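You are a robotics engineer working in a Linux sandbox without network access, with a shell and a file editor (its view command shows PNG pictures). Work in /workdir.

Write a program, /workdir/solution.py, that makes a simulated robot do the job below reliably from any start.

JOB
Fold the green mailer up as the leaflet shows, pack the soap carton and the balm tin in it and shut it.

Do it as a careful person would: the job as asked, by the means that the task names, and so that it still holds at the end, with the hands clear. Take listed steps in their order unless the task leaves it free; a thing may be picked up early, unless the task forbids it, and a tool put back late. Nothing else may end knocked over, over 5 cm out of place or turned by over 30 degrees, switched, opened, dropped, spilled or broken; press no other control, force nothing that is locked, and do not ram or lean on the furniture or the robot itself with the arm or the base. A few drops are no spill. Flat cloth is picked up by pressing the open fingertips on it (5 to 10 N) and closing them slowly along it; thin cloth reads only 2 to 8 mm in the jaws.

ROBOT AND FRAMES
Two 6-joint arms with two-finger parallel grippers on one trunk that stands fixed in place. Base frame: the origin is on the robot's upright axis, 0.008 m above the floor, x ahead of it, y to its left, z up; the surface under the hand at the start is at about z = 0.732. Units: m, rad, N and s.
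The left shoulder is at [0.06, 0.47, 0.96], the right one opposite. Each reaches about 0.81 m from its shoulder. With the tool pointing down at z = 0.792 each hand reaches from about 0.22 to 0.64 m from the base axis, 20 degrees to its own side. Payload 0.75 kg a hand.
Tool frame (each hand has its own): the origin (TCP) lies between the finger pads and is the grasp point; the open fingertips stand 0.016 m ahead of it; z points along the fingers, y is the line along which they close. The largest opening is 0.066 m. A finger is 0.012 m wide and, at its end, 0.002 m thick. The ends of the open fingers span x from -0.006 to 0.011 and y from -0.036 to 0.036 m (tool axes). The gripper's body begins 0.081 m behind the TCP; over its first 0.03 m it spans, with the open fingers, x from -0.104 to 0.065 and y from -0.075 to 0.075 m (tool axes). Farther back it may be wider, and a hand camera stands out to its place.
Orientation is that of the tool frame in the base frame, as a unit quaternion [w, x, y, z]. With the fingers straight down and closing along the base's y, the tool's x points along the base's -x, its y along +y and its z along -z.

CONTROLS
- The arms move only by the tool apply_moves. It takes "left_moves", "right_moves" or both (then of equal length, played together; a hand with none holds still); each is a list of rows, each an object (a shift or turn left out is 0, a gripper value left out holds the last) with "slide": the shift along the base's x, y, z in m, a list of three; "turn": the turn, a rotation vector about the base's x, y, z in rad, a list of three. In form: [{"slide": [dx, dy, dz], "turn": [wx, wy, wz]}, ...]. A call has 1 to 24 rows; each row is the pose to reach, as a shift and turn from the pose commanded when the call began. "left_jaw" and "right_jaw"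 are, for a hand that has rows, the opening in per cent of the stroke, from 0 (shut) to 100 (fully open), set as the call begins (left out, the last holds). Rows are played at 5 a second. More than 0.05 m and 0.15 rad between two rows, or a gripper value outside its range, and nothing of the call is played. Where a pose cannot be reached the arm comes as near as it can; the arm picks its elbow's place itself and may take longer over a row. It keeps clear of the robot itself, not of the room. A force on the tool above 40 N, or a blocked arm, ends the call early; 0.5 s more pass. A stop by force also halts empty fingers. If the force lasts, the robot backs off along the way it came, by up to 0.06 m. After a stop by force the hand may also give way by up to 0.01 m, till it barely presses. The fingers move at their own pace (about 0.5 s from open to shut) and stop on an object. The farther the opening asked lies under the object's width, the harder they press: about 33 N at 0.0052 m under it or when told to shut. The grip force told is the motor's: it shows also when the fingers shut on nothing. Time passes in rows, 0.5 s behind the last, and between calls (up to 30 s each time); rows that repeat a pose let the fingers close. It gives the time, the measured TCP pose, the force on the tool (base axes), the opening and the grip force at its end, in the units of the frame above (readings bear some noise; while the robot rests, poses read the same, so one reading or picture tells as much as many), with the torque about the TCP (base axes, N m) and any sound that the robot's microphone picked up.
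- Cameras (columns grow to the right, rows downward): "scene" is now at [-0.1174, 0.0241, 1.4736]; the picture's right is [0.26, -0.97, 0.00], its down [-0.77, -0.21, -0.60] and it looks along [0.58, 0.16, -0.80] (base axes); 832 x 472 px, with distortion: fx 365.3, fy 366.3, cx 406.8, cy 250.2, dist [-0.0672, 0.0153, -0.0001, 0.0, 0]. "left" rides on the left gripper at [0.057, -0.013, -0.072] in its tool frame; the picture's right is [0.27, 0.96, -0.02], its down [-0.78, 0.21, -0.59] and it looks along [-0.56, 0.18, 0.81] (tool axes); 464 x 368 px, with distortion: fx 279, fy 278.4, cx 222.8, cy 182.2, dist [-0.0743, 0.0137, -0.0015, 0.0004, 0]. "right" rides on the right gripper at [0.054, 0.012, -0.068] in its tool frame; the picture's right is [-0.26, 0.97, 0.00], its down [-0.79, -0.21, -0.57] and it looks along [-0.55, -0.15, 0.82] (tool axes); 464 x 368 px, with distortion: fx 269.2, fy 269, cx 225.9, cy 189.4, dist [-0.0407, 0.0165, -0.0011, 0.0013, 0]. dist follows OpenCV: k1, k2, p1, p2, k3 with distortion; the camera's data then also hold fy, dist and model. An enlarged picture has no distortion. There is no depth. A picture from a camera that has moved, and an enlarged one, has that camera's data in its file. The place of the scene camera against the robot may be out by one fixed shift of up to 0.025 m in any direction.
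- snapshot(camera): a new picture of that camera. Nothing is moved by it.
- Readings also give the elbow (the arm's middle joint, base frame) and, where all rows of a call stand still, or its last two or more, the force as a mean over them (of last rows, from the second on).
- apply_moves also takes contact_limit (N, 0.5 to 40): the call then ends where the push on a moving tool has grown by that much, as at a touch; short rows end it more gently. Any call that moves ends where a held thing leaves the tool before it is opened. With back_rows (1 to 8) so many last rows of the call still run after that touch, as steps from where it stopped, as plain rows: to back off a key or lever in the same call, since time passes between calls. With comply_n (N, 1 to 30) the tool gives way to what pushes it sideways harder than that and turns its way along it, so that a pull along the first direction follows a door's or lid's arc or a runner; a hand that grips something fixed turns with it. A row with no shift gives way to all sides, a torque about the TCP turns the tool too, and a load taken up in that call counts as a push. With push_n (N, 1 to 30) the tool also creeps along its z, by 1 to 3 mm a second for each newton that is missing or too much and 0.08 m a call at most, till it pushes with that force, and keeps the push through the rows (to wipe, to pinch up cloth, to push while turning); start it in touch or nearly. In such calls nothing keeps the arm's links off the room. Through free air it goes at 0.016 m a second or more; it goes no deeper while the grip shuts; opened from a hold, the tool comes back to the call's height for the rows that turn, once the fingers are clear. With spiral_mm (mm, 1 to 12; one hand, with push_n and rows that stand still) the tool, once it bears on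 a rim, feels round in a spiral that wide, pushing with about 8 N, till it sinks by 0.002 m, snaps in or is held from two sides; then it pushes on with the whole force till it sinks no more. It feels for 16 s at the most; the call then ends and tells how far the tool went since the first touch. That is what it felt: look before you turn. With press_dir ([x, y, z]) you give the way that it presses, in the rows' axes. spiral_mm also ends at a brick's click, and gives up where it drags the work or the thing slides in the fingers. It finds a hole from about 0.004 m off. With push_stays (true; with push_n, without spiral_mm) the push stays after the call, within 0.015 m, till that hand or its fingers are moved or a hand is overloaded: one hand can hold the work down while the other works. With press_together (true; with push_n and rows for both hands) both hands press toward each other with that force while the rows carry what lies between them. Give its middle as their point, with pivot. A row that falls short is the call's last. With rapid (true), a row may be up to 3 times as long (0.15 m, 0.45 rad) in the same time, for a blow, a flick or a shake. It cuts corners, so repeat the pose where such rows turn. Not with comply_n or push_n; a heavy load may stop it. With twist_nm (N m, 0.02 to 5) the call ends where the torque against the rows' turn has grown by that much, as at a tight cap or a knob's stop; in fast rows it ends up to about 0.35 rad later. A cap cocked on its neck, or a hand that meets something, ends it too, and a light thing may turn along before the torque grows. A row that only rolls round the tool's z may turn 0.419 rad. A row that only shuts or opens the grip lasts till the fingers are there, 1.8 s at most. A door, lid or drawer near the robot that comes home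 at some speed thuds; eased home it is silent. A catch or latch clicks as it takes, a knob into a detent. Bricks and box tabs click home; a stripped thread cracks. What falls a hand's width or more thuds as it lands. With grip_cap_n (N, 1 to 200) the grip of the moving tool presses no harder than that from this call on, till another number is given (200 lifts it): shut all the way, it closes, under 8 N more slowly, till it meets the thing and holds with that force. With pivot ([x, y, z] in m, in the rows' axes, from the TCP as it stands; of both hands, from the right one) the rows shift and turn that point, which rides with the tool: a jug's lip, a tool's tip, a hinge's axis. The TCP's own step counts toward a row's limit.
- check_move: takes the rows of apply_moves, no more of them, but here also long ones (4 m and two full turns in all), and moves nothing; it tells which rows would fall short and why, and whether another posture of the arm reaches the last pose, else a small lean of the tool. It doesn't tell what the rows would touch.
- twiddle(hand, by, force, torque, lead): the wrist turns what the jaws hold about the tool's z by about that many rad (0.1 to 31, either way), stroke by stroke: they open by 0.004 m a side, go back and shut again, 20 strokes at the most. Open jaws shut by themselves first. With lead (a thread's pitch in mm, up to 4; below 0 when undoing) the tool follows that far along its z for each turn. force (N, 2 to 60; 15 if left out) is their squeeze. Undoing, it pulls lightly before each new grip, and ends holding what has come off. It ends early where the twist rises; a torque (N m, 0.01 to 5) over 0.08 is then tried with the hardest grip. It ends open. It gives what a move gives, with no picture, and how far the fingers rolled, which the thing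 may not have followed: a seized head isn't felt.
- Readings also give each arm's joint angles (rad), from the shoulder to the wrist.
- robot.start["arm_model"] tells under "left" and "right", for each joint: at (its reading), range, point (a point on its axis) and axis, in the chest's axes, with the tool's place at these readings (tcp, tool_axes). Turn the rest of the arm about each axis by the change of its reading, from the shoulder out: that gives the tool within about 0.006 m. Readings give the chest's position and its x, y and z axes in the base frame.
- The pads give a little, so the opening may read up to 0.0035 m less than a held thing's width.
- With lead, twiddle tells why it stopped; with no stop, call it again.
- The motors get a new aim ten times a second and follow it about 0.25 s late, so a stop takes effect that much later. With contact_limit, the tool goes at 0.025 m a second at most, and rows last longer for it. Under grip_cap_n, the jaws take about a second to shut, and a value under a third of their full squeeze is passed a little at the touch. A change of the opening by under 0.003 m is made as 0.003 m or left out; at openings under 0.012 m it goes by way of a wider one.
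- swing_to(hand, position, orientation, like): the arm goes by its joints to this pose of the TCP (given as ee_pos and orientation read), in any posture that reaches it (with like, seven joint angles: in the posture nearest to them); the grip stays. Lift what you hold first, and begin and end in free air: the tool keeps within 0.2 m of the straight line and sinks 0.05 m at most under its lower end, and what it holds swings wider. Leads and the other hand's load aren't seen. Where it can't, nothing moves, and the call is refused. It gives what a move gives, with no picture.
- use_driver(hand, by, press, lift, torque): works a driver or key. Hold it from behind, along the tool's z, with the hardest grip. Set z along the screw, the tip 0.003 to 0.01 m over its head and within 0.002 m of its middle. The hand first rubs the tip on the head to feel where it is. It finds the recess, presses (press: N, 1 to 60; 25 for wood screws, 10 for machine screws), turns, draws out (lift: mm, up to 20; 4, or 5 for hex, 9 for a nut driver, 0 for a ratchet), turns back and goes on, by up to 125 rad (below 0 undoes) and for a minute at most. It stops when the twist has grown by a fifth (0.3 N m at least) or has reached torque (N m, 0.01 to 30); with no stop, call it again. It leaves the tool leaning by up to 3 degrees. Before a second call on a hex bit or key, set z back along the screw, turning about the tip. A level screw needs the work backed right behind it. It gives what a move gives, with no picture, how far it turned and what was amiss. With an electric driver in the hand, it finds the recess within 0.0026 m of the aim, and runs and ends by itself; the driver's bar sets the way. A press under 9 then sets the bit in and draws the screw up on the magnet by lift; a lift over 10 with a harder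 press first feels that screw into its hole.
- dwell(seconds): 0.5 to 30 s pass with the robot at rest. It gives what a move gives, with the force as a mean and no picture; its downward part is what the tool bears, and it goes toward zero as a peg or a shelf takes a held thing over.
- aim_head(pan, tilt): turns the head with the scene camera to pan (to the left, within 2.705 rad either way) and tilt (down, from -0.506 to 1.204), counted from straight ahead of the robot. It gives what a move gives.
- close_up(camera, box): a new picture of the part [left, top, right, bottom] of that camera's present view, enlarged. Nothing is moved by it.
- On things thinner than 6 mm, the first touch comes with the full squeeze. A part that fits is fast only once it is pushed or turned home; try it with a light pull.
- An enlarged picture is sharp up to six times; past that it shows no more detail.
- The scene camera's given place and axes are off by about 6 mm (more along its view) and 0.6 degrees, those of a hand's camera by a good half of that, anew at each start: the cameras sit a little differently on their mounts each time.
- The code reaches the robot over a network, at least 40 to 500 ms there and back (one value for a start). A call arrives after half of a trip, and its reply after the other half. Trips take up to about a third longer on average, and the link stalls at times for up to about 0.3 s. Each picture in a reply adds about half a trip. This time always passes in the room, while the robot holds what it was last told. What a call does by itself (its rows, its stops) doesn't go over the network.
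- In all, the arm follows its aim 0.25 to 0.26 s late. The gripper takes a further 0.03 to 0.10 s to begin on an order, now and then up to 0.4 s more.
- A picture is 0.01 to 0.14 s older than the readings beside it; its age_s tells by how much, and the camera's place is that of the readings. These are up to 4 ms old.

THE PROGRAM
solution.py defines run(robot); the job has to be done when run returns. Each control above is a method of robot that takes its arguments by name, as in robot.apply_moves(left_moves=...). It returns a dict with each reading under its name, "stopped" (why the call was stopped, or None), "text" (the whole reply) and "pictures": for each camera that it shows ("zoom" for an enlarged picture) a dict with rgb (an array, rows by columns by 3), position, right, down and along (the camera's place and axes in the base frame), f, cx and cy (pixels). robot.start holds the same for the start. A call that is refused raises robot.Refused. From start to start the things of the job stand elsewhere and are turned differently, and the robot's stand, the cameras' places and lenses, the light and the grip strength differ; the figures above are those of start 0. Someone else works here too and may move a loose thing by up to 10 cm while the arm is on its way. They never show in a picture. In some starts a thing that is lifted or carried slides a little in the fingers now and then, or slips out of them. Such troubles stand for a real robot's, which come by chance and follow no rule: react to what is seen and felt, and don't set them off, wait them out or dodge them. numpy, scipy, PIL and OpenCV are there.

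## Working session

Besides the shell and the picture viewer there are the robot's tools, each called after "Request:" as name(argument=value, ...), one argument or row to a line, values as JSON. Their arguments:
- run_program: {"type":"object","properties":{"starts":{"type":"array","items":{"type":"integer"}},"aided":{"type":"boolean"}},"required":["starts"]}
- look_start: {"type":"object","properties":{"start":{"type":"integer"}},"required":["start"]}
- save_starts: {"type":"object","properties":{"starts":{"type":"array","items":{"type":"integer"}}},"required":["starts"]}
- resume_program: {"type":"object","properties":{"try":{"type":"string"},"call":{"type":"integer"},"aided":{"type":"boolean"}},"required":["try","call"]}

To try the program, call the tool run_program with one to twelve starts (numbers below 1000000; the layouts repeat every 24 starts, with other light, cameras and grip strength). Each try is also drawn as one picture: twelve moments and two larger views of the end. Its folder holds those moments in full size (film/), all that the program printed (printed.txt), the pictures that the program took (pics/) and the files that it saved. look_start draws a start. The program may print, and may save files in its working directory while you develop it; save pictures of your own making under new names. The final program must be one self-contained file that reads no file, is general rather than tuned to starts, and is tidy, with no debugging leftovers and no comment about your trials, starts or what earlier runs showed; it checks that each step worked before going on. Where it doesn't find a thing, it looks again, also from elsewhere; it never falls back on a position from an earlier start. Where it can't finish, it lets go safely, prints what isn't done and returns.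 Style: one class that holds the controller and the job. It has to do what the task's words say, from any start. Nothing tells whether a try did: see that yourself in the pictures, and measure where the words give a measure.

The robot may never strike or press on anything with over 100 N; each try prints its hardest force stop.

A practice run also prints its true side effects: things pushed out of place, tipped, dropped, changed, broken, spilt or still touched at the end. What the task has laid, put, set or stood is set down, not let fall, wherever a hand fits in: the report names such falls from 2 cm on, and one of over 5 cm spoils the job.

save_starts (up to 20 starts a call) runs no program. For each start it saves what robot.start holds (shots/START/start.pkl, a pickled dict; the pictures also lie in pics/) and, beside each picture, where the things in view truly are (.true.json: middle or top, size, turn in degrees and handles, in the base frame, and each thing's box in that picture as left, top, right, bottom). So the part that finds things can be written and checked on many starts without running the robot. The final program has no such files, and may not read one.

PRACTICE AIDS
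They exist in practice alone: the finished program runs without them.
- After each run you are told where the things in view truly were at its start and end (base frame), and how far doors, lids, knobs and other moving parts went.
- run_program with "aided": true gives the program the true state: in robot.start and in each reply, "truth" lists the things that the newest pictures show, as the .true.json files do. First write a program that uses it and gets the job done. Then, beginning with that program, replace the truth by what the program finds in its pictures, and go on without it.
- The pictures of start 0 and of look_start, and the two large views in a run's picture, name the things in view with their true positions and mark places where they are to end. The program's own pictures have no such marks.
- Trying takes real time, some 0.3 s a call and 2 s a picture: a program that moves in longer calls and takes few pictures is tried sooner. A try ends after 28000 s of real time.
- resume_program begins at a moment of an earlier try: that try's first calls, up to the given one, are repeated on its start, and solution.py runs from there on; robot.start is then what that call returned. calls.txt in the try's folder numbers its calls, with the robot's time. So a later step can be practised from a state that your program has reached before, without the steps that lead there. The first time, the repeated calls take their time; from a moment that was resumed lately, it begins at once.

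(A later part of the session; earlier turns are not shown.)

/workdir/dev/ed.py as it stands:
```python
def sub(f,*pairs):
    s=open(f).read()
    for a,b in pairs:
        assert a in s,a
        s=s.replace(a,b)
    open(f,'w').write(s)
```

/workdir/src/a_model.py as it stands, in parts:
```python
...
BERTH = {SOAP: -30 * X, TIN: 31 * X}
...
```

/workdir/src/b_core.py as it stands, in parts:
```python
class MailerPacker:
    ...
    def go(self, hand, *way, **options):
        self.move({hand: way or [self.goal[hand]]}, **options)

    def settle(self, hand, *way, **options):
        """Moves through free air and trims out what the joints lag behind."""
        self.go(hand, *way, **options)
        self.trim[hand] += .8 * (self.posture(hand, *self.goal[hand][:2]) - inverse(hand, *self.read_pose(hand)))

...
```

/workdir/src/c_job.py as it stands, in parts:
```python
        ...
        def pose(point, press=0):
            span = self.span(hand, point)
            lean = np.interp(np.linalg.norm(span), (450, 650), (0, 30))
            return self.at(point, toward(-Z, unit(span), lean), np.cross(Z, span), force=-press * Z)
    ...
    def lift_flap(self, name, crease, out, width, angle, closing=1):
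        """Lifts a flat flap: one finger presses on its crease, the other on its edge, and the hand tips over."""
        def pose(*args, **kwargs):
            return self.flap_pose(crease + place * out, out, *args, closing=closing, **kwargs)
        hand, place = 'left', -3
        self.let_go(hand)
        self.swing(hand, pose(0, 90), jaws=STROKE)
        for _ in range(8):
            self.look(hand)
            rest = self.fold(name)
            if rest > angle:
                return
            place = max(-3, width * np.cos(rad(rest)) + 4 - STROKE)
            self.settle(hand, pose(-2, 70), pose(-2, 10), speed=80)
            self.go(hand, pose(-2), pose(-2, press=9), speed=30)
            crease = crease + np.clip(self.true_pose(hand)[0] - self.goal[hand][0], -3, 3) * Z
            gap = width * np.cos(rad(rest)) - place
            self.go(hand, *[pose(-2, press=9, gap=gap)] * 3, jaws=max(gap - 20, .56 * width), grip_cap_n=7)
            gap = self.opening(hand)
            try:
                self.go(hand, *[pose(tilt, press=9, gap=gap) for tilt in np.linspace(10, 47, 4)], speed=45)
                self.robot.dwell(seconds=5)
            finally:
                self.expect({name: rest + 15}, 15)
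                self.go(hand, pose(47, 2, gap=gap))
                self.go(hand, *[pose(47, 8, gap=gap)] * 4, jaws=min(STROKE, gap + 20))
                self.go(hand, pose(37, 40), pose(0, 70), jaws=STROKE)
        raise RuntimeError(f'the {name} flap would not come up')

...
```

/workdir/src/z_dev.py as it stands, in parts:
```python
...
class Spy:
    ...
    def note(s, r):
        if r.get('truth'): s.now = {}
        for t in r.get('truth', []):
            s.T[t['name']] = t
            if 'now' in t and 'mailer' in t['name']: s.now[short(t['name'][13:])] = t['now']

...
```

Request:
run_program(
  starts=[36,58,59,50],
  aided=true,
)

```text
start 36: the program ran to its end; ended at 131 s after 99 calls; force stops 0; side effects: none; picture: runs/100_start36/film.png
truly, at the start (base frame, m): green mailer middle [0.358, 0.235, 0.736], turned -101.0 degrees; soap carton middle [0.508, -0.197, 0.752], turned 97.0 degrees; green mailer inside top [0.362, 0.234, 0.738], turned -101.0 degrees; balm tin middle [0.427, -0.168, 0.751], turned 14.0 degrees; green mailer back wall middle [0.445, 0.218, 0.736], turned to -0.0 degrees (shut 90.0, open 0.0); green mailer left outer wall middle [0.383, 0.357, 0.736], turned to -0.0 degrees (shut 90.0, open 0.0); green mailer front wall middle [0.272, 0.252, 0.736], turned to 0.0 degrees (shut 90.0, open 0.0); green mailer left back ear middle [0.466, 0.331, 0.736], turned to 0.0 degrees (shut 90.0, open 0.0); green mailer left wall top middle [0.39, 0.392, 0.736], turned to 0.0 degrees (shut 90.0, open 0.0); green mailer left front ear middle [0.296, 0.365, 0.736], turned to -0.0 degrees (shut 90.0, open 0.0); green mailer right inner wall middle [0.32, 0.045, 0.736], turned to 0.0 degrees (shut 90.0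, open 0.0); green mailer left inner wall middle [0.396, 0.425, 0.736], turned to 0.0 degrees (shut 90.0, open 0.0); green mailer right outer wall middle [0.334, 0.112, 0.736], turned to -0.0 degrees (shut 90.0, open 0.0); green mailer lid middle [0.529, 0.201, 0.736], turned to -0.0 degrees (shut 90.0, open 0.0); green mailer right back ear middle [0.421, 0.105, 0.736], turned to 0.0 degrees (shut 90.0, open 0.0); green mailer left lid wing middle [0.55, 0.304, 0.736], turned to 0.0 degrees (shut 90.0, open 0.0)
truly, at the end (base frame, m): green mailer middle [0.282, 0.24, 0.736], turned -88.0 degrees; soap carton middle [0.508, -0.197, 0.752], turned 97.0 degrees; green mailer inside top [0.286, 0.24, 0.738], turned -88.0 degrees; balm tin middle [0.427, -0.168, 0.751], turned 14.0 degrees; green mailer tuck flap middle [0.539, 0.249, 0.736], turned to 0.0 degrees (shut 90.0, open 0.0); green mailer lid middle [0.456, 0.247, 0.736], turned to -0.0 degrees (shut 90.0, open 0.0); green mailer right lid wing middle [0.46, 0.141, 0.736], turned to 0.0 degrees (shut 90.0, open 0.0); green mailer left lid wing middle [0.452, 0.352, 0.736], turned to 0.0 degrees (shut 90.0, open 0.0); green mailer back wall middle [0.37, 0.243, 0.736], turned to -0.0 degrees (shut 90.0, open 0.0); green mailer right back ear middle [0.372, 0.128, 0.736], turned to 0.0 degrees (shut 90.0, open 0.0); green mailer left back ear middle [0.364, 0.358, 0.736], turned to 0.0 degrees (shut 90.0, open 0.0); order board middle [0.471, -0.178, 0.738], turned 60.0 degrees; mailer leaflet middle [0.836, 0.16, 0.867], turned -95.0 degrees; green mailer right outer wall middle [0.286, 0.115, 0.736], turned to 0.0 degrees (shut 90.0, open 0.0); green mailer left outer wall middle [0.277, 0.365, 0.736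], turned to 0.0 degrees (shut 90.0, open 0.0); green mailer right wall top middle [0.287, 0.08, 0.736], turned to 0.0 degrees (shut 90.0, open 0.0)
truly, parts that move: green mailer back wall turns from 90 (shut) to 0 (open) degrees: -0 at the start, -0 to -0 on the way, -0 at the end; green mailer left outer wall turns from 90 (shut) to 0 (open) degrees: -0 at the start, -0 to -0 on the way, 0 at the end; green mailer front wall turns from 90 (shut) to 0 (open) degrees: 0 at the start, 0 to 0 on the way, -0 at the end; green mailer left back ear turns from 90 (shut) to 0 (open) degrees: 0 at the start, 0 to 0 on the way, 0 at the end; green mailer left wall top turns from 90 (shut) to 0 (open) degrees: 0 at the start, 0 to 0 on the way, 0 at the end; green mailer left front ear turns from 90 (shut) to 0 (open) degrees: -0 at the start, -0 to -0 on the way, 0 at the end; green mailer right inner wall turns from 90 (shut) to 0 (open) degrees: 0 at the start, 0 to 0 on the way, 0 at the end; green mailer left inner wall turns from 90 (shut) to 0 (open) degrees: 0 at the start, 0 to 0 on the way, 0 at the end

start 58: the program ran to its end; ended at 165 s after 99 calls; force stops 0; side effects: none; picture: runs/100_start58/film.png
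truly, at the start (base frame, m): green mailer middle [0.331, 0.165, 0.737], turned -88.0 degrees; soap carton middle [0.331, -0.12, 0.755], turned 168.0 degrees; green mailer inside top [0.335, 0.165, 0.738], turned -88.0 degrees; balm tin middle [0.357, -0.193, 0.754], turned -92.0 degrees; green mailer left back ear middle [0.414, 0.283, 0.737], turned to 0.0 degrees (shut 90.0, open 0.0); green mailer left lid wing middle [0.502, 0.275, 0.737], turned to 0.0 degrees (shut 90.0, open 0.0); green mailer left outer wall middle [0.327, 0.29, 0.737], turned to -0.0 degrees (shut 90.0, open 0.0); green mailer left wall top middle [0.326, 0.325, 0.737], turned to 0.0 degrees (shut 90.0, open 0.0); green mailer left inner wall middle [0.325, 0.359, 0.737], turned to 0.0 degrees (shut 90.0, open 0.0); green mailer back wall middle [0.419, 0.168, 0.737], turned to -0.0 degrees (shut 90.0, open 0.0); green mailer lid middle [0.505, 0.17, 0.737], turned to -0.0 degrees (shut 90.0, open 0.0); green mailer left front ear middle [0.241, 0.277, 0.737], turned to -0.0 degrees (shut 90.0, open 0.0); green mailer tuck flap middle [0.588, 0.173, 0.737], turned to -0.0 degrees (shut 90.0, open 0.0); order board middle [0.344, -0.174, 0.74], turned -168.0 degrees; green mailer right inner wall middle [0.337, -0.029, 0.737], turned to 0.0 degrees (shut 90.0, open 0.0); green mailer front wall middle [0.243, 0.163, 0.737], turned to 0.0 degrees (shut 90.0, open 0.0)
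truly, at the end (base frame, m): green mailer middle [0.288, 0.206, 0.737], turned -86.0 degrees; soap carton middle [0.331, -0.12, 0.755], turned 168.0 degrees; green mailer inside top [0.292, 0.206, 0.739], turned -86.0 degrees; balm tin middle [0.357, -0.193, 0.754], turned -92.0 degrees; green mailer tuck flap middle [0.545, 0.224, 0.737], turned to 0.0 degrees (shut 90.0, open 0.0); green mailer lid middle [0.463, 0.218, 0.737], turned to 0.0 degrees (shut 90.0, open 0.0); green mailer right lid wing middle [0.47, 0.113, 0.737], turned to 0.0 degrees (shut 90.0, open 0.0); green mailer left lid wing middle [0.455, 0.323, 0.737], turned to 0.0 degrees (shut 90.0, open 0.0); mailer leaflet middle [0.727, 0.31, 0.868], turned -71.0 degrees; green mailer back wall middle [0.376, 0.212, 0.737], turned to -0.0 degrees (shut 90.0, open 0.0); green mailer right back ear middle [0.383, 0.098, 0.737], turned to 0.0 degrees (shut 90.0, open 0.0); green mailer left back ear middle [0.367, 0.327, 0.737], turned to 0.0 degrees (shut 90.0, open 0.0); order board middle [0.344, -0.174, 0.74], turned -168.0 degrees; green mailer right outer wall middle [0.297, 0.081, 0.737], turned to 0.0 degrees (shut 90.0, open 0.0); green mailer left outer wall middle [0.28, 0.331, 0.737], turned to 0.0 degrees (shut 90.0, open 0.0); green mailer right wall top middle [0.3, 0.047, 0.737], turned to 0.0 degrees (shut 90.0, open 0.0)
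truly, parts that move: green mailer left back ear turns from 90 (shut) to 0 (open) degrees: 0 at the start, 0 to 0 on the way, 0 at the end; green mailer left lid wing turns from 90 (shut) to 0 (open) degrees: 0 at the start, 0 to 0 on the way, 0 at the end; green mailer left outer wall turns from 90 (shut) to 0 (open) degrees: -0 at the start, -0 to -0 on the way, 0 at the end; green mailer left wall top turns from 90 (shut) to 0 (open) degrees: 0 at the start, 0 to 0 on the way, -0 at the end; green mailer left inner wall turns from 90 (shut) to 0 (open) degrees: 0 at the start, 0 to 0 on the way, 0 at the end; green mailer back wall turns from 90 (shut) to 0 (open) degrees: -0 at the start, -0 to -0 on the way, -0 at the end; green mailer lid turns from 90 (shut) to 0 (open) degrees: -0 at the start, -0 to -0 on the way, 0 at the end; green mailer left front ear turns from 90 (shut) to 0 (open) degrees: -0 at the start, -0 to -0 on the way, 0 at the end

start 59: the program ran to its end; ended at 154 s after 107 calls; force stops 0; side effects: none; picture: runs/100_start59/film.png
truly, at the start (base frame, m): green mailer middle [0.275, 0.033, 0.744], turned -94.0 degrees; soap carton middle [0.365, -0.319, 0.761], turned -160.0 degrees; green mailer inside top [0.279, 0.033, 0.746], turned -94.0 degrees; balm tin middle [0.283, -0.321, 0.761], turned -10.0 degrees; green mailer back wall middle [0.363, 0.027, 0.744], turned to -0.0 degrees (shut 90.0, open 0.0); green mailer right back ear middle [0.352, -0.088, 0.744], turned to 0.0 degrees (shut 90.0, open 0.0); green mailer lid middle [0.449, 0.02, 0.744], turned to -0.0 degrees (shut 90.0, open 0.0); green mailer right lid wing middle [0.441, -0.085, 0.744], turned to 0.0 degrees (shut 90.0, open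 0.0); green mailer right outer wall middle [0.265, -0.091, 0.744], turned to -0.0 degrees (shut 90.0, open 0.0); green mailer left back ear middle [0.37, 0.141, 0.744], turned to 0.0 degrees (shut 90.0, open 0.0); green mailer right wall top middle [0.262, -0.126, 0.744], turned to 0.0 degrees (shut 90.0, open 0.0); green mailer left lid wing middle [0.457, 0.125, 0.744], turned to 0.0 degrees (shut 90.0, open 0.0); green mailer front wall middle [0.187, 0.04, 0.744], turned to 0.0 degrees (shut 90.0, open 0.0); green mailer left outer wall middle [0.284, 0.158, 0.744], turned to -0.0 degrees (shut 90.0, open 0.0); green mailer tuck flap middle [0.531, 0.014, 0.744], turned to -0.0 degrees (shut 90.0, open 0.0); green mailer right inner wall middle [0.26, -0.16, 0.744], turned to 0.0 degrees (shut 90.0, open 0.0)
truly, at the end (base frame, m): green mailer middle [0.272, 0.21, 0.744], turned -87.0 degrees; soap carton middle [0.365, -0.319, 0.761], turned -160.0 degrees; green mailer inside top [0.276, 0.21, 0.746], turned -87.0 degrees; balm tin middle [0.283, -0.321, 0.761], turned -10.0 degrees; green mailer tuck flap middle [0.529, 0.223, 0.744], turned to 0.0 degrees (shut 90.0, open 0.0); green mailer lid middle [0.446, 0.218, 0.744], turned to 0.0 degrees (shut 90.0, open 0.0); green mailer right lid wing middle [0.451, 0.113, 0.744], turned to 0.1 degrees (shut 90.0, open 0.0); green mailer left lid wing middle [0.441, 0.324, 0.744], turned to 0.0 degrees (shut 90.0, open 0.0); green mailer back wall middle [0.36, 0.214, 0.744], turned to -0.0 degrees (shut 90.0, open 0.0); green mailer right back ear middle [0.364, 0.099, 0.744], turned to 0.1 degrees (shut 90.0, open 0.0); green mailer left back ear middle [0.353, 0.329, 0.744], turned to 0.0 degrees (shut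 90.0, open 0.0); order board middle [0.335, -0.325, 0.747], turned 96.0 degrees; mailer leaflet middle [0.741, 0.041, 0.875], turned -77.0 degrees; green mailer right outer wall middle [0.278, 0.085, 0.744], turned to 0.0 degrees (shut 90.0, open 0.0); green mailer left outer wall middle [0.266, 0.335, 0.744], turned to 0.0 degrees (shut 90.0, open 0.0); green mailer right wall top middle [0.28, 0.05, 0.744], turned to -0.0 degrees (shut 90.0, open 0.0)
truly, parts that move: green mailer back wall turns from 90 (shut) to 0 (open) degrees: -0 at the start, -0 to -0 on the way, -0 at the end; green mailer right back ear turns from 90 (shut) to 0 (open) degrees: 0 at the start, 0 to 0.1 on the way, 0.1 at the end; green mailer lid turns from 90 (shut) to 0 (open) degrees: -0 at the start, -0 to -0 on the way, 0 at the end; green mailer right lid wing turns from 90 (shut) to 0 (open) degrees: 0 at the start, 0 to 0.1 on the way, 0.1 at the end; green mailer right outer wall turns from 90 (shut) to 0 (open) degrees: -0 at the start, -0 to -0 on the way, 0 at the end; green mailer left back ear turns from 90 (shut) to 0 (open) degrees: 0 at the start, 0 to 0 on the way, 0 at the end; green mailer right wall top turns from 90 (shut) to 0 (open) degrees: 0 at the start, 0 to 0 on the way, -0 at the end; green mailer left lid wing turns from 90 (shut) to 0 (open) degrees: 0 at the start, 0 to 0 on the way, 0 at the end

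start 50: the program ran to its end; ended at 119 s after 91 calls; force stops 0; side effects: none; picture: runs/100_start50/film.png
truly, at the start (base frame, m): green mailer middle [0.323, 0.132, 0.732], turned -61.0 degrees; soap carton middle [0.271, -0.159, 0.749], turned -120.0 degrees; green mailer inside top [0.327, 0.134, 0.734], turned -61.0 degrees; balm tin middle [0.385, -0.197, 0.748], turned 52.0 degrees; order board middle [0.317, -0.177, 0.735], turned -123.0 degrees; green mailer right front ear middle [0.303, -0.01, 0.732], turned to -0.0 degrees (shut 90.0, open 0.0); green mailer right inner wall middle [0.417, -0.038, 0.732], turned to 0.0 degrees (shut 90.0, open 0.0); green mailer right wall top middle [0.4, -0.008, 0.732], turned to 0.0 degrees (shut 90.0, open 0.0); green mailer right outer wall middle [0.383, 0.022, 0.732], turned to -0.0 degrees (shut 90.0, open 0.0); green mailer front wall middle [0.246, 0.09, 0.732], turned to 0.0 degrees (shut 90.0, open 0.0); green mailer back wall middle [0.401, 0.174, 0.732], turned to -0.0 degrees (shut 90.0, open 0.0); green mailer right back ear middle [0.455, 0.073, 0.732], turned to 0.0 degrees (shut 90.0, open 0.0); green mailer left outer wall middle [0.263, 0.242, 0.732], turned to -0.0 degrees (shut 90.0, open 0.0); green mailer left front ear middle [0.192, 0.191, 0.732], turned to -0.0 degrees (shut 90.0, open 0.0); green mailer left back ear middle [0.344, 0.275, 0.732], turned to 0.0 degrees (shut 90.0, open 0.0); green mailer left wall top middle [0.247, 0.272, 0.732], turned to 0.0 degrees (shut 90.0, open 0.0)
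truly, at the end (base frame, m): green mailer middle [0.305, 0.124, 0.733], turned -61.0 degrees; soap carton middle [0.271, -0.159, 0.749], turned -120.0 degrees; green mailer inside top [0.308, 0.126, 0.734], turned -61.0 degrees; balm tin middle [0.385, -0.197, 0.748], turned 52.0 degrees; green mailer tuck flap middle [0.53, 0.248, 0.733], turned to 0.1 degrees (shut 90.0, open 0.0); green mailer lid middle [0.458, 0.208, 0.733], turned to -0.0 degrees (shut 90.0, open 0.0); green mailer right lid wing middle [0.509, 0.116, 0.733], turned to 0.0 degrees (shut 90.0, open 0.0); green mailer left lid wing middle [0.407, 0.3, 0.733], turned to 0.0 degrees (shut 90.0, open 0.0); green mailer back wall middle [0.382, 0.166, 0.733], turned to -0.0 degrees (shut 90.0, open 0.0); green mailer right back ear middle [0.436, 0.065, 0.733], turned to 0.0 degrees (shut 90.0, open 0.0); green mailer left back ear middle [0.325, 0.266, 0.733], turned to 0.0 degrees (shut 90.0, open 0.0); order board middle [0.317, -0.177, 0.735], turned -123.0 degrees; mailer leaflet middle [0.737, 0.055, 0.864], turned -80.0 degrees; green mailer right outer wall middle [0.365, 0.014, 0.733], turned to 0.0 degrees (shut 90.0, open 0.0); green mailer left outer wall middle [0.245, 0.233, 0.733], turned to 0.0 degrees (shut 90.0, open 0.0); green mailer right wall top middle [0.382, -0.016, 0.733], turned to 0.0 degrees (shut 90.0, open 0.0)
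truly, parts that move: green mailer right front ear turns from 90 (shut) to 0 (open) degrees: -0 at the start, -0 to -0 on the way, -0 at the end; green mailer right inner wall turns from 90 (shut) to 0 (open) degrees: 0 at the start, 0 to 0 on the way, 0 at the end; green mailer right wall top turns from 90 (shut) to 0 (open) degrees: 0 at the start, 0 to 0 on the way, 0 at the end; green mailer right outer wall turns from 90 (shut) to 0 (open) degrees: -0 at the start, -0 to -0 on the way, 0 at the end; green mailer front wall turns from 90 (shut) to 0 (open) degrees: 0 at the start, 0 to 0 on the way, 0 at the end; green mailer back wall turns from 90 (shut) to 0 (open) degrees: -0 at the start, -0 to -0 on the way, -0 at the end; green mailer right back ear turns from 90 (shut) to 0 (open) degrees: 0 at the start, 0 to 0 on the way, 0 at the end; green mailer left outer wall turns from 90 (shut) to 0 (open) degrees: -0 at the start, -0 to -0 on the way, 0 at the end
```

```bash
cd /workdir && for s in 36 58 59 50; do echo "## $s"; grep -E '^[0-9]+ X' runs/100_start$s/log.txt | grep -v -E 'rest|tip 3' | cut -d' ' -f3- | sed 's/  */ /g'; done
```

```text
## 36
probe -7 [228. 8.2 292.6 0.8] w65.0 g0 tuck -0.0 Mx 0.305
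probe 3 [227.9 3.8 293.5 8. ] w65.7 g0 tuck 0.0 Mx 0.305
--- -1 9 7
down [225.6 3.5 291.6 2. ] w66.0 g0 tuck 0.0 Mx 0.304
shut [225.6 3.7 286.6 2.5] w61.1 g6 tuck 0.1 Mx 0.304
tip 10 [228.7 3.7 278.3 11.7] w50.2 g2 tuck 0.9 Mx 0.307
--- -2 9 7
down [225. 3.5 290.9 0.8] w66.0 g0 tuck 0.9 Mx 0.304
shut [224.9 3.5 286.6 1.3] w61.7 g6 tuck 1.3 Mx 0.304
tip 10 [229.6 3.8 279.1 12.2] w50.2 g0 tuck 0.0 Mx 0.308
--- -3 9 7
down [226.7 4.3 291. 0.6] w64.4 g0 tuck 0.0 Mx 0.303
shut [231.8 3.6 287.2 0.8] w55.4 g6 tuck 0.0 Mx 0.304
tip 10 [230.4 3.6 284.6 13.2] w55.1 g6 tuck 12.8 Mx 0.302
--- -4 9 7
down [227.6 4.9 292.1 0.5] w64.7 g0 tuck 0.0 Mx 0.299
shut [234.5 3.5 289.2 0.6] w54.8 g3 tuck 0.0 Mx 0.299
tip 10 [232.9 3.5 281.3 12. ] w49.2 g0 tuck 0.0 Mx 0.296
--- -2 14 10
down [226.6 3.5 292.3 1. ] w65.7 g0 tuck 0.0 Mx 0.289
shut [227.3 3.5 284.1 1.4] w56.8 g7 tuck 0.5 Mx 0.287
tip 10 [228. 3.8 283.3 13.3] w56.1 g10 tuck 12.6 Mx 0.287
--- -3 14 10
down [227.2 4.1 291.8 0.8] w64.7 g0 tuck 0.0 Mx 0.285
shut [230.2 3.7 287.6 1. ] w57.4 g8 tuck 0.2 Mx 0.286
tip 10 [229.2 3.9 285.5 13.7] w57.1 g10 tuck 13.1 Mx 0.284
## 58
probe -7 [228.1 8.1 292.8 -0. ] w65.2 g0 tuck 0.0 Mx 0.308
probe 3 [227.5 3. 292.9 6.6] w65.5 g0 tuck 0.0 Mx 0.308
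--- -1 9 7
down [226.8 2.8 292.6 1.4] w65.9 g1 tuck 0.0 Mx 0.308
shut [226.8 3.2 286.7 2.3] w59.9 g5 tuck 0.1 Mx 0.308
tip 10 [229. 3.5 277.6 11.5] w49.2 g1 tuck 0.0 Mx 0.31
--- -2 9 7
down [225.8 2.8 291.7 0.3] w65.9 g0 tuck 0.0 Mx 0.306
shut [226.1 3.2 286.2 0.8] w60.2 g8 tuck 0.1 Mx 0.307
tip 10 [226.2 3.8 285.2 14. ] w59.9 g6 tuck 13.1 Mx 0.307
--- -3 9 7
down [228. 3.2 293.4 -0. ] w65.5 g0 tuck 0.0 Mx 0.305
shut [228.7 3.4 286. 0.6] w57.4 g8 tuck 0.1 Mx 0.305
tip 10 [228.6 3.8 284.7 13.9] w57.0 g6 tuck 13.2 Mx 0.305
--- -4 9 7
down [228.4 4.2 293.6 0. ] w65.4 g0 tuck 0.0 Mx 0.302
shut [233.2 3.7 287.6 0.5] w54.5 g2 tuck 0.0 Mx 0.302
tip 10 [231.2 4.8 281.3 13.6] w50.9 g8 tuck 12.9 Mx 0.298
--- -2 14 10
down [226.3 3.2 291.7 0.5] w65.5 g0 tuck 0.1 Mx 0.292
shut [226.3 3.2 286.1 0.9] w59.9 g8 tuck 0.5 Mx 0.292
tip 10 [226.8 3.9 285.3 13.7] w59.3 g9 tuck 13.0 Mx 0.292
--- -3 14 10
down [227.2 3.1 292.7 -0.2] w65.5 g0 tuck 0.1 Mx 0.291
shut [229. 3.5 286.9 0.6] w58.0 g8 tuck 0.1 Mx 0.292
tip 10 [229. 3.8 285.7 14. ] w57.6 g8 tuck 13.4 Mx 0.292
## 59
probe -7 [228.4 7. 293.6 -0.9] w65.7 g0 tuck 0.0 Mx 0.29
probe 3 [225.7 2.2 291.5 5.6] w65.8 g0 tuck 0.0 Mx 0.29
--- -1 9 7
down [227. 2. 292.7 0.6] w65.7 g0 tuck 0.0 Mx 0.29
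shut [227.3 1.9 286.1 0.6] w58.8 g7 tuck 0.1 Mx 0.29
tip 10 [228.2 2.2 278.4 10.3] w50.8 g0 tuck 0.0 Mx 0.291
--- -2 9 7
down [227.2 1.8 292.6 -0.5] w65.5 g0 tuck 0.0 Mx 0.288
shut [228.2 1.7 286. -0.2] w57.8 g6 tuck 0.4 Mx 0.288
tip 10 [228. 2.2 284.5 11.9] w57.4 g5 tuck 12.4 Mx 0.288
--- -3 9 7
down [227.5 1.9 293.2 -1.3] w65.8 g0 tuck 0.0 Mx 0.286
shut [227.9 1.7 285.8 -1. ] w58.0 g10 tuck 0.3 Mx 0.286
tip 10 [227.6 2.1 284.5 12. ] w57.8 g8 tuck 13.3 Mx 0.286
--- -4 9 7
down [228. 3.2 293.2 -1.3] w65.3 g0 tuck 0.0 Mx 0.284
shut [232.6 2.2 286.9 -1. ] w54.4 g2 tuck 0.0 Mx 0.284
tip 10 [230. 2.9 280.6 11.8] w51.4 g7 tuck 12.9 Mx 0.28
--- -2 14 10
down [224.8 1.9 290.5 -1.1] w65.8 g0 tuck 0.2 Mx 0.274
shut [224.8 2. 285.7 -0.6] w60.9 g9 tuck 0.6 Mx 0.274
tip 10 [224.9 2.4 284.5 12.2] w60.4 g9 tuck 13.6 Mx 0.274
--- -3 14 10
down [227.7 2. 293. -1.2] w65.4 g0 tuck 0.0 Mx 0.273
shut [228.6 2. 286.5 -0.8] w58.0 g10 tuck 0.2 Mx 0.274
tip 10 [228.4 2.2 285.2 12.2] w57.6 g8 tuck 13.3 Mx 0.274
## 50
probe -7 [228. 8.4 293.3 0.4] w65.8 g0 tuck -0.0 Mx 0.323
probe 3 [227.9 3.5 293.6 7.6] w65.8 g0 tuck 0.0 Mx 0.323
--- -1 9 7
down [228. 3.7 293.7 2.4] w65.8 g0 tuck 0.0 Mx 0.322
shut [228.3 3.5 285.1 2.2] w56.8 g5 tuck 0.1 Mx 0.323
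tip 10 [228.8 3.6 277.1 11.7] w49.0 g0 tuck 1.3 Mx 0.323
--- -2 9 7
down [226.7 3.1 292.6 0.5] w66.0 g0 tuck 1.3 Mx 0.32
shut [226.6 3.3 284.2 0.7] w57.7 g6 tuck 1.3 Mx 0.32
tip 10 [227. 3.6 283.4 13.2] w57.3 g5 tuck 13.9 Mx 0.32
--- -3 9 7
down [226.5 4.2 291.5 0.4] w65.1 g0 tuck 0.1 Mx 0.319
shut [231.6 3.5 285.8 0.5] w54.3 g8 tuck 0.0 Mx 0.32
tip 10 [231.4 3.8 284.4 13. ] w53.8 g6 tuck 12.9 Mx 0.32
--- -4 9 7
down [226.7 5.2 291.5 0.4] w64.9 g0 tuck 0.1 Mx 0.313
shut [236.4 3.7 288.5 0.4] w52.2 g0 tuck 0.1 Mx 0.313
tip 10 [235.4 3.8 283. 12.1] w48.3 g0 tuck 0.0 Mx 0.312
--- -2 14 10
down [225.7 3.9 291.4 1. ] w65.8 g0 tuck 0.0 Mx 0.306
shut [225.8 3.7 284.6 1. ] w58.9 g9 tuck 0.2 Mx 0.306
tip 10 [226.2 4.3 283.6 13.9] w58.2 g10 tuck 13.1 Mx 0.306
--- -3 14 10
down [227.5 4.2 293.4 0.9] w66.0 g0 tuck 0.1 Mx 0.305
shut [228.8 4. 286. 1. ] w57.3 g10 tuck 0.1 Mx 0.307
tip 10 [228.9 4.3 284.8 14. ] w56.8 g9 tuck 13.3 Mx 0.307
```

```bash
cd /workdir && python3 - <<'E'
import sys; sys.path.insert(0,'dev')
from ed import sub
sub('src/c_job.py',
("""        hand, place = 'left', -3
""","""        hand, place, flush = 'left', -3, -2.7  # At this tilt one fingertip is on the card and the other on the table.
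"""),
("""            self.settle(hand, pose(-2, 70), pose(-2, 10), speed=80)
            self.go(hand, pose(-2), pose(-2, press=9), speed=30)
""","""            self.settle(hand, pose(flush, 70), pose(flush, 10), speed=80)
            self.go(hand, pose(flush), pose(flush, press=11), speed=30)
"""),
("*[pose(-2, press=9, gap=gap)] * 3, jaws=max(gap - 20, .56 * width), grip_cap_n=7)","*[pose(flush, press=11, gap=gap)] * 3, jaws=max(gap - 20, .56 * width), grip_cap_n=8)"),
("pose(tilt, press=9, gap=gap)","pose(tilt, press=11, gap=gap)"))
sub('src/z_dev.py',("""            s.T[t['name']] = t
""","""            o = s.T.get(t['name'])
            if o and 'green' not in t['name'] and t['name'] not in BERTH and 'centre' in t and np.linalg.norm(np.subtract(o['centre'], t['centre'])) > .002: s.say('!moved', t['name'], o['centre'], t['centre'], t['yaw'])
            s.T[t['name']] = t
"""))
import cv2,glob,numpy as np
fs=sorted(glob.glob('runs/099_start54/film/*'))
print(fs[:3],len(fs))
E
```

```text
['runs/099_start54/film/00_0s.png', 'runs/099_start54/film/01_33s.png', 'runs/099_start54/film/02_67s.png'] 12
```

View /workdir/runs/099_start54/film.png

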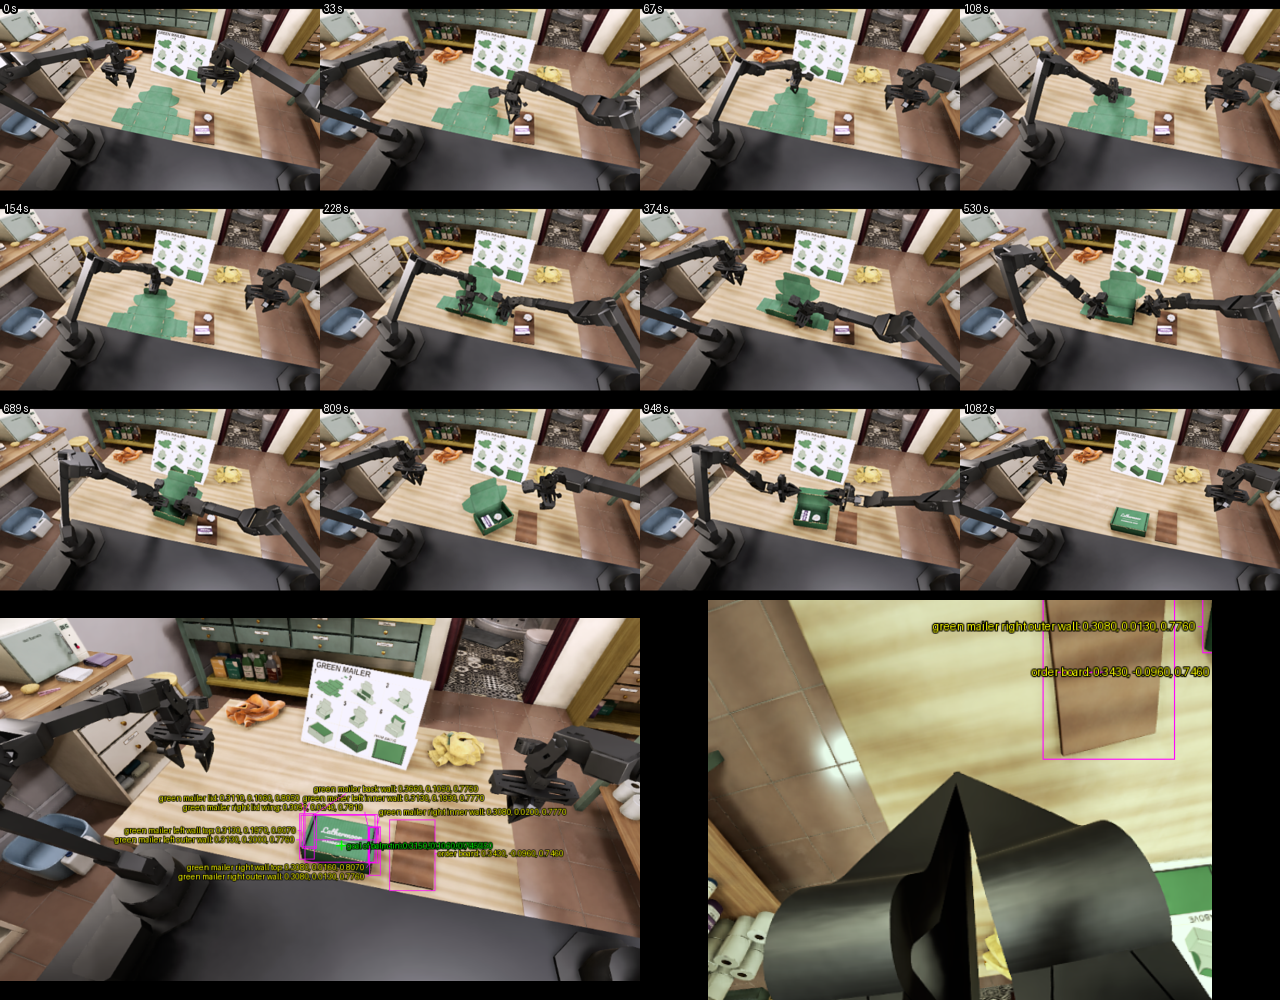

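```bash
cd /workdir && ./mk a1
```

```text
(no output)
```

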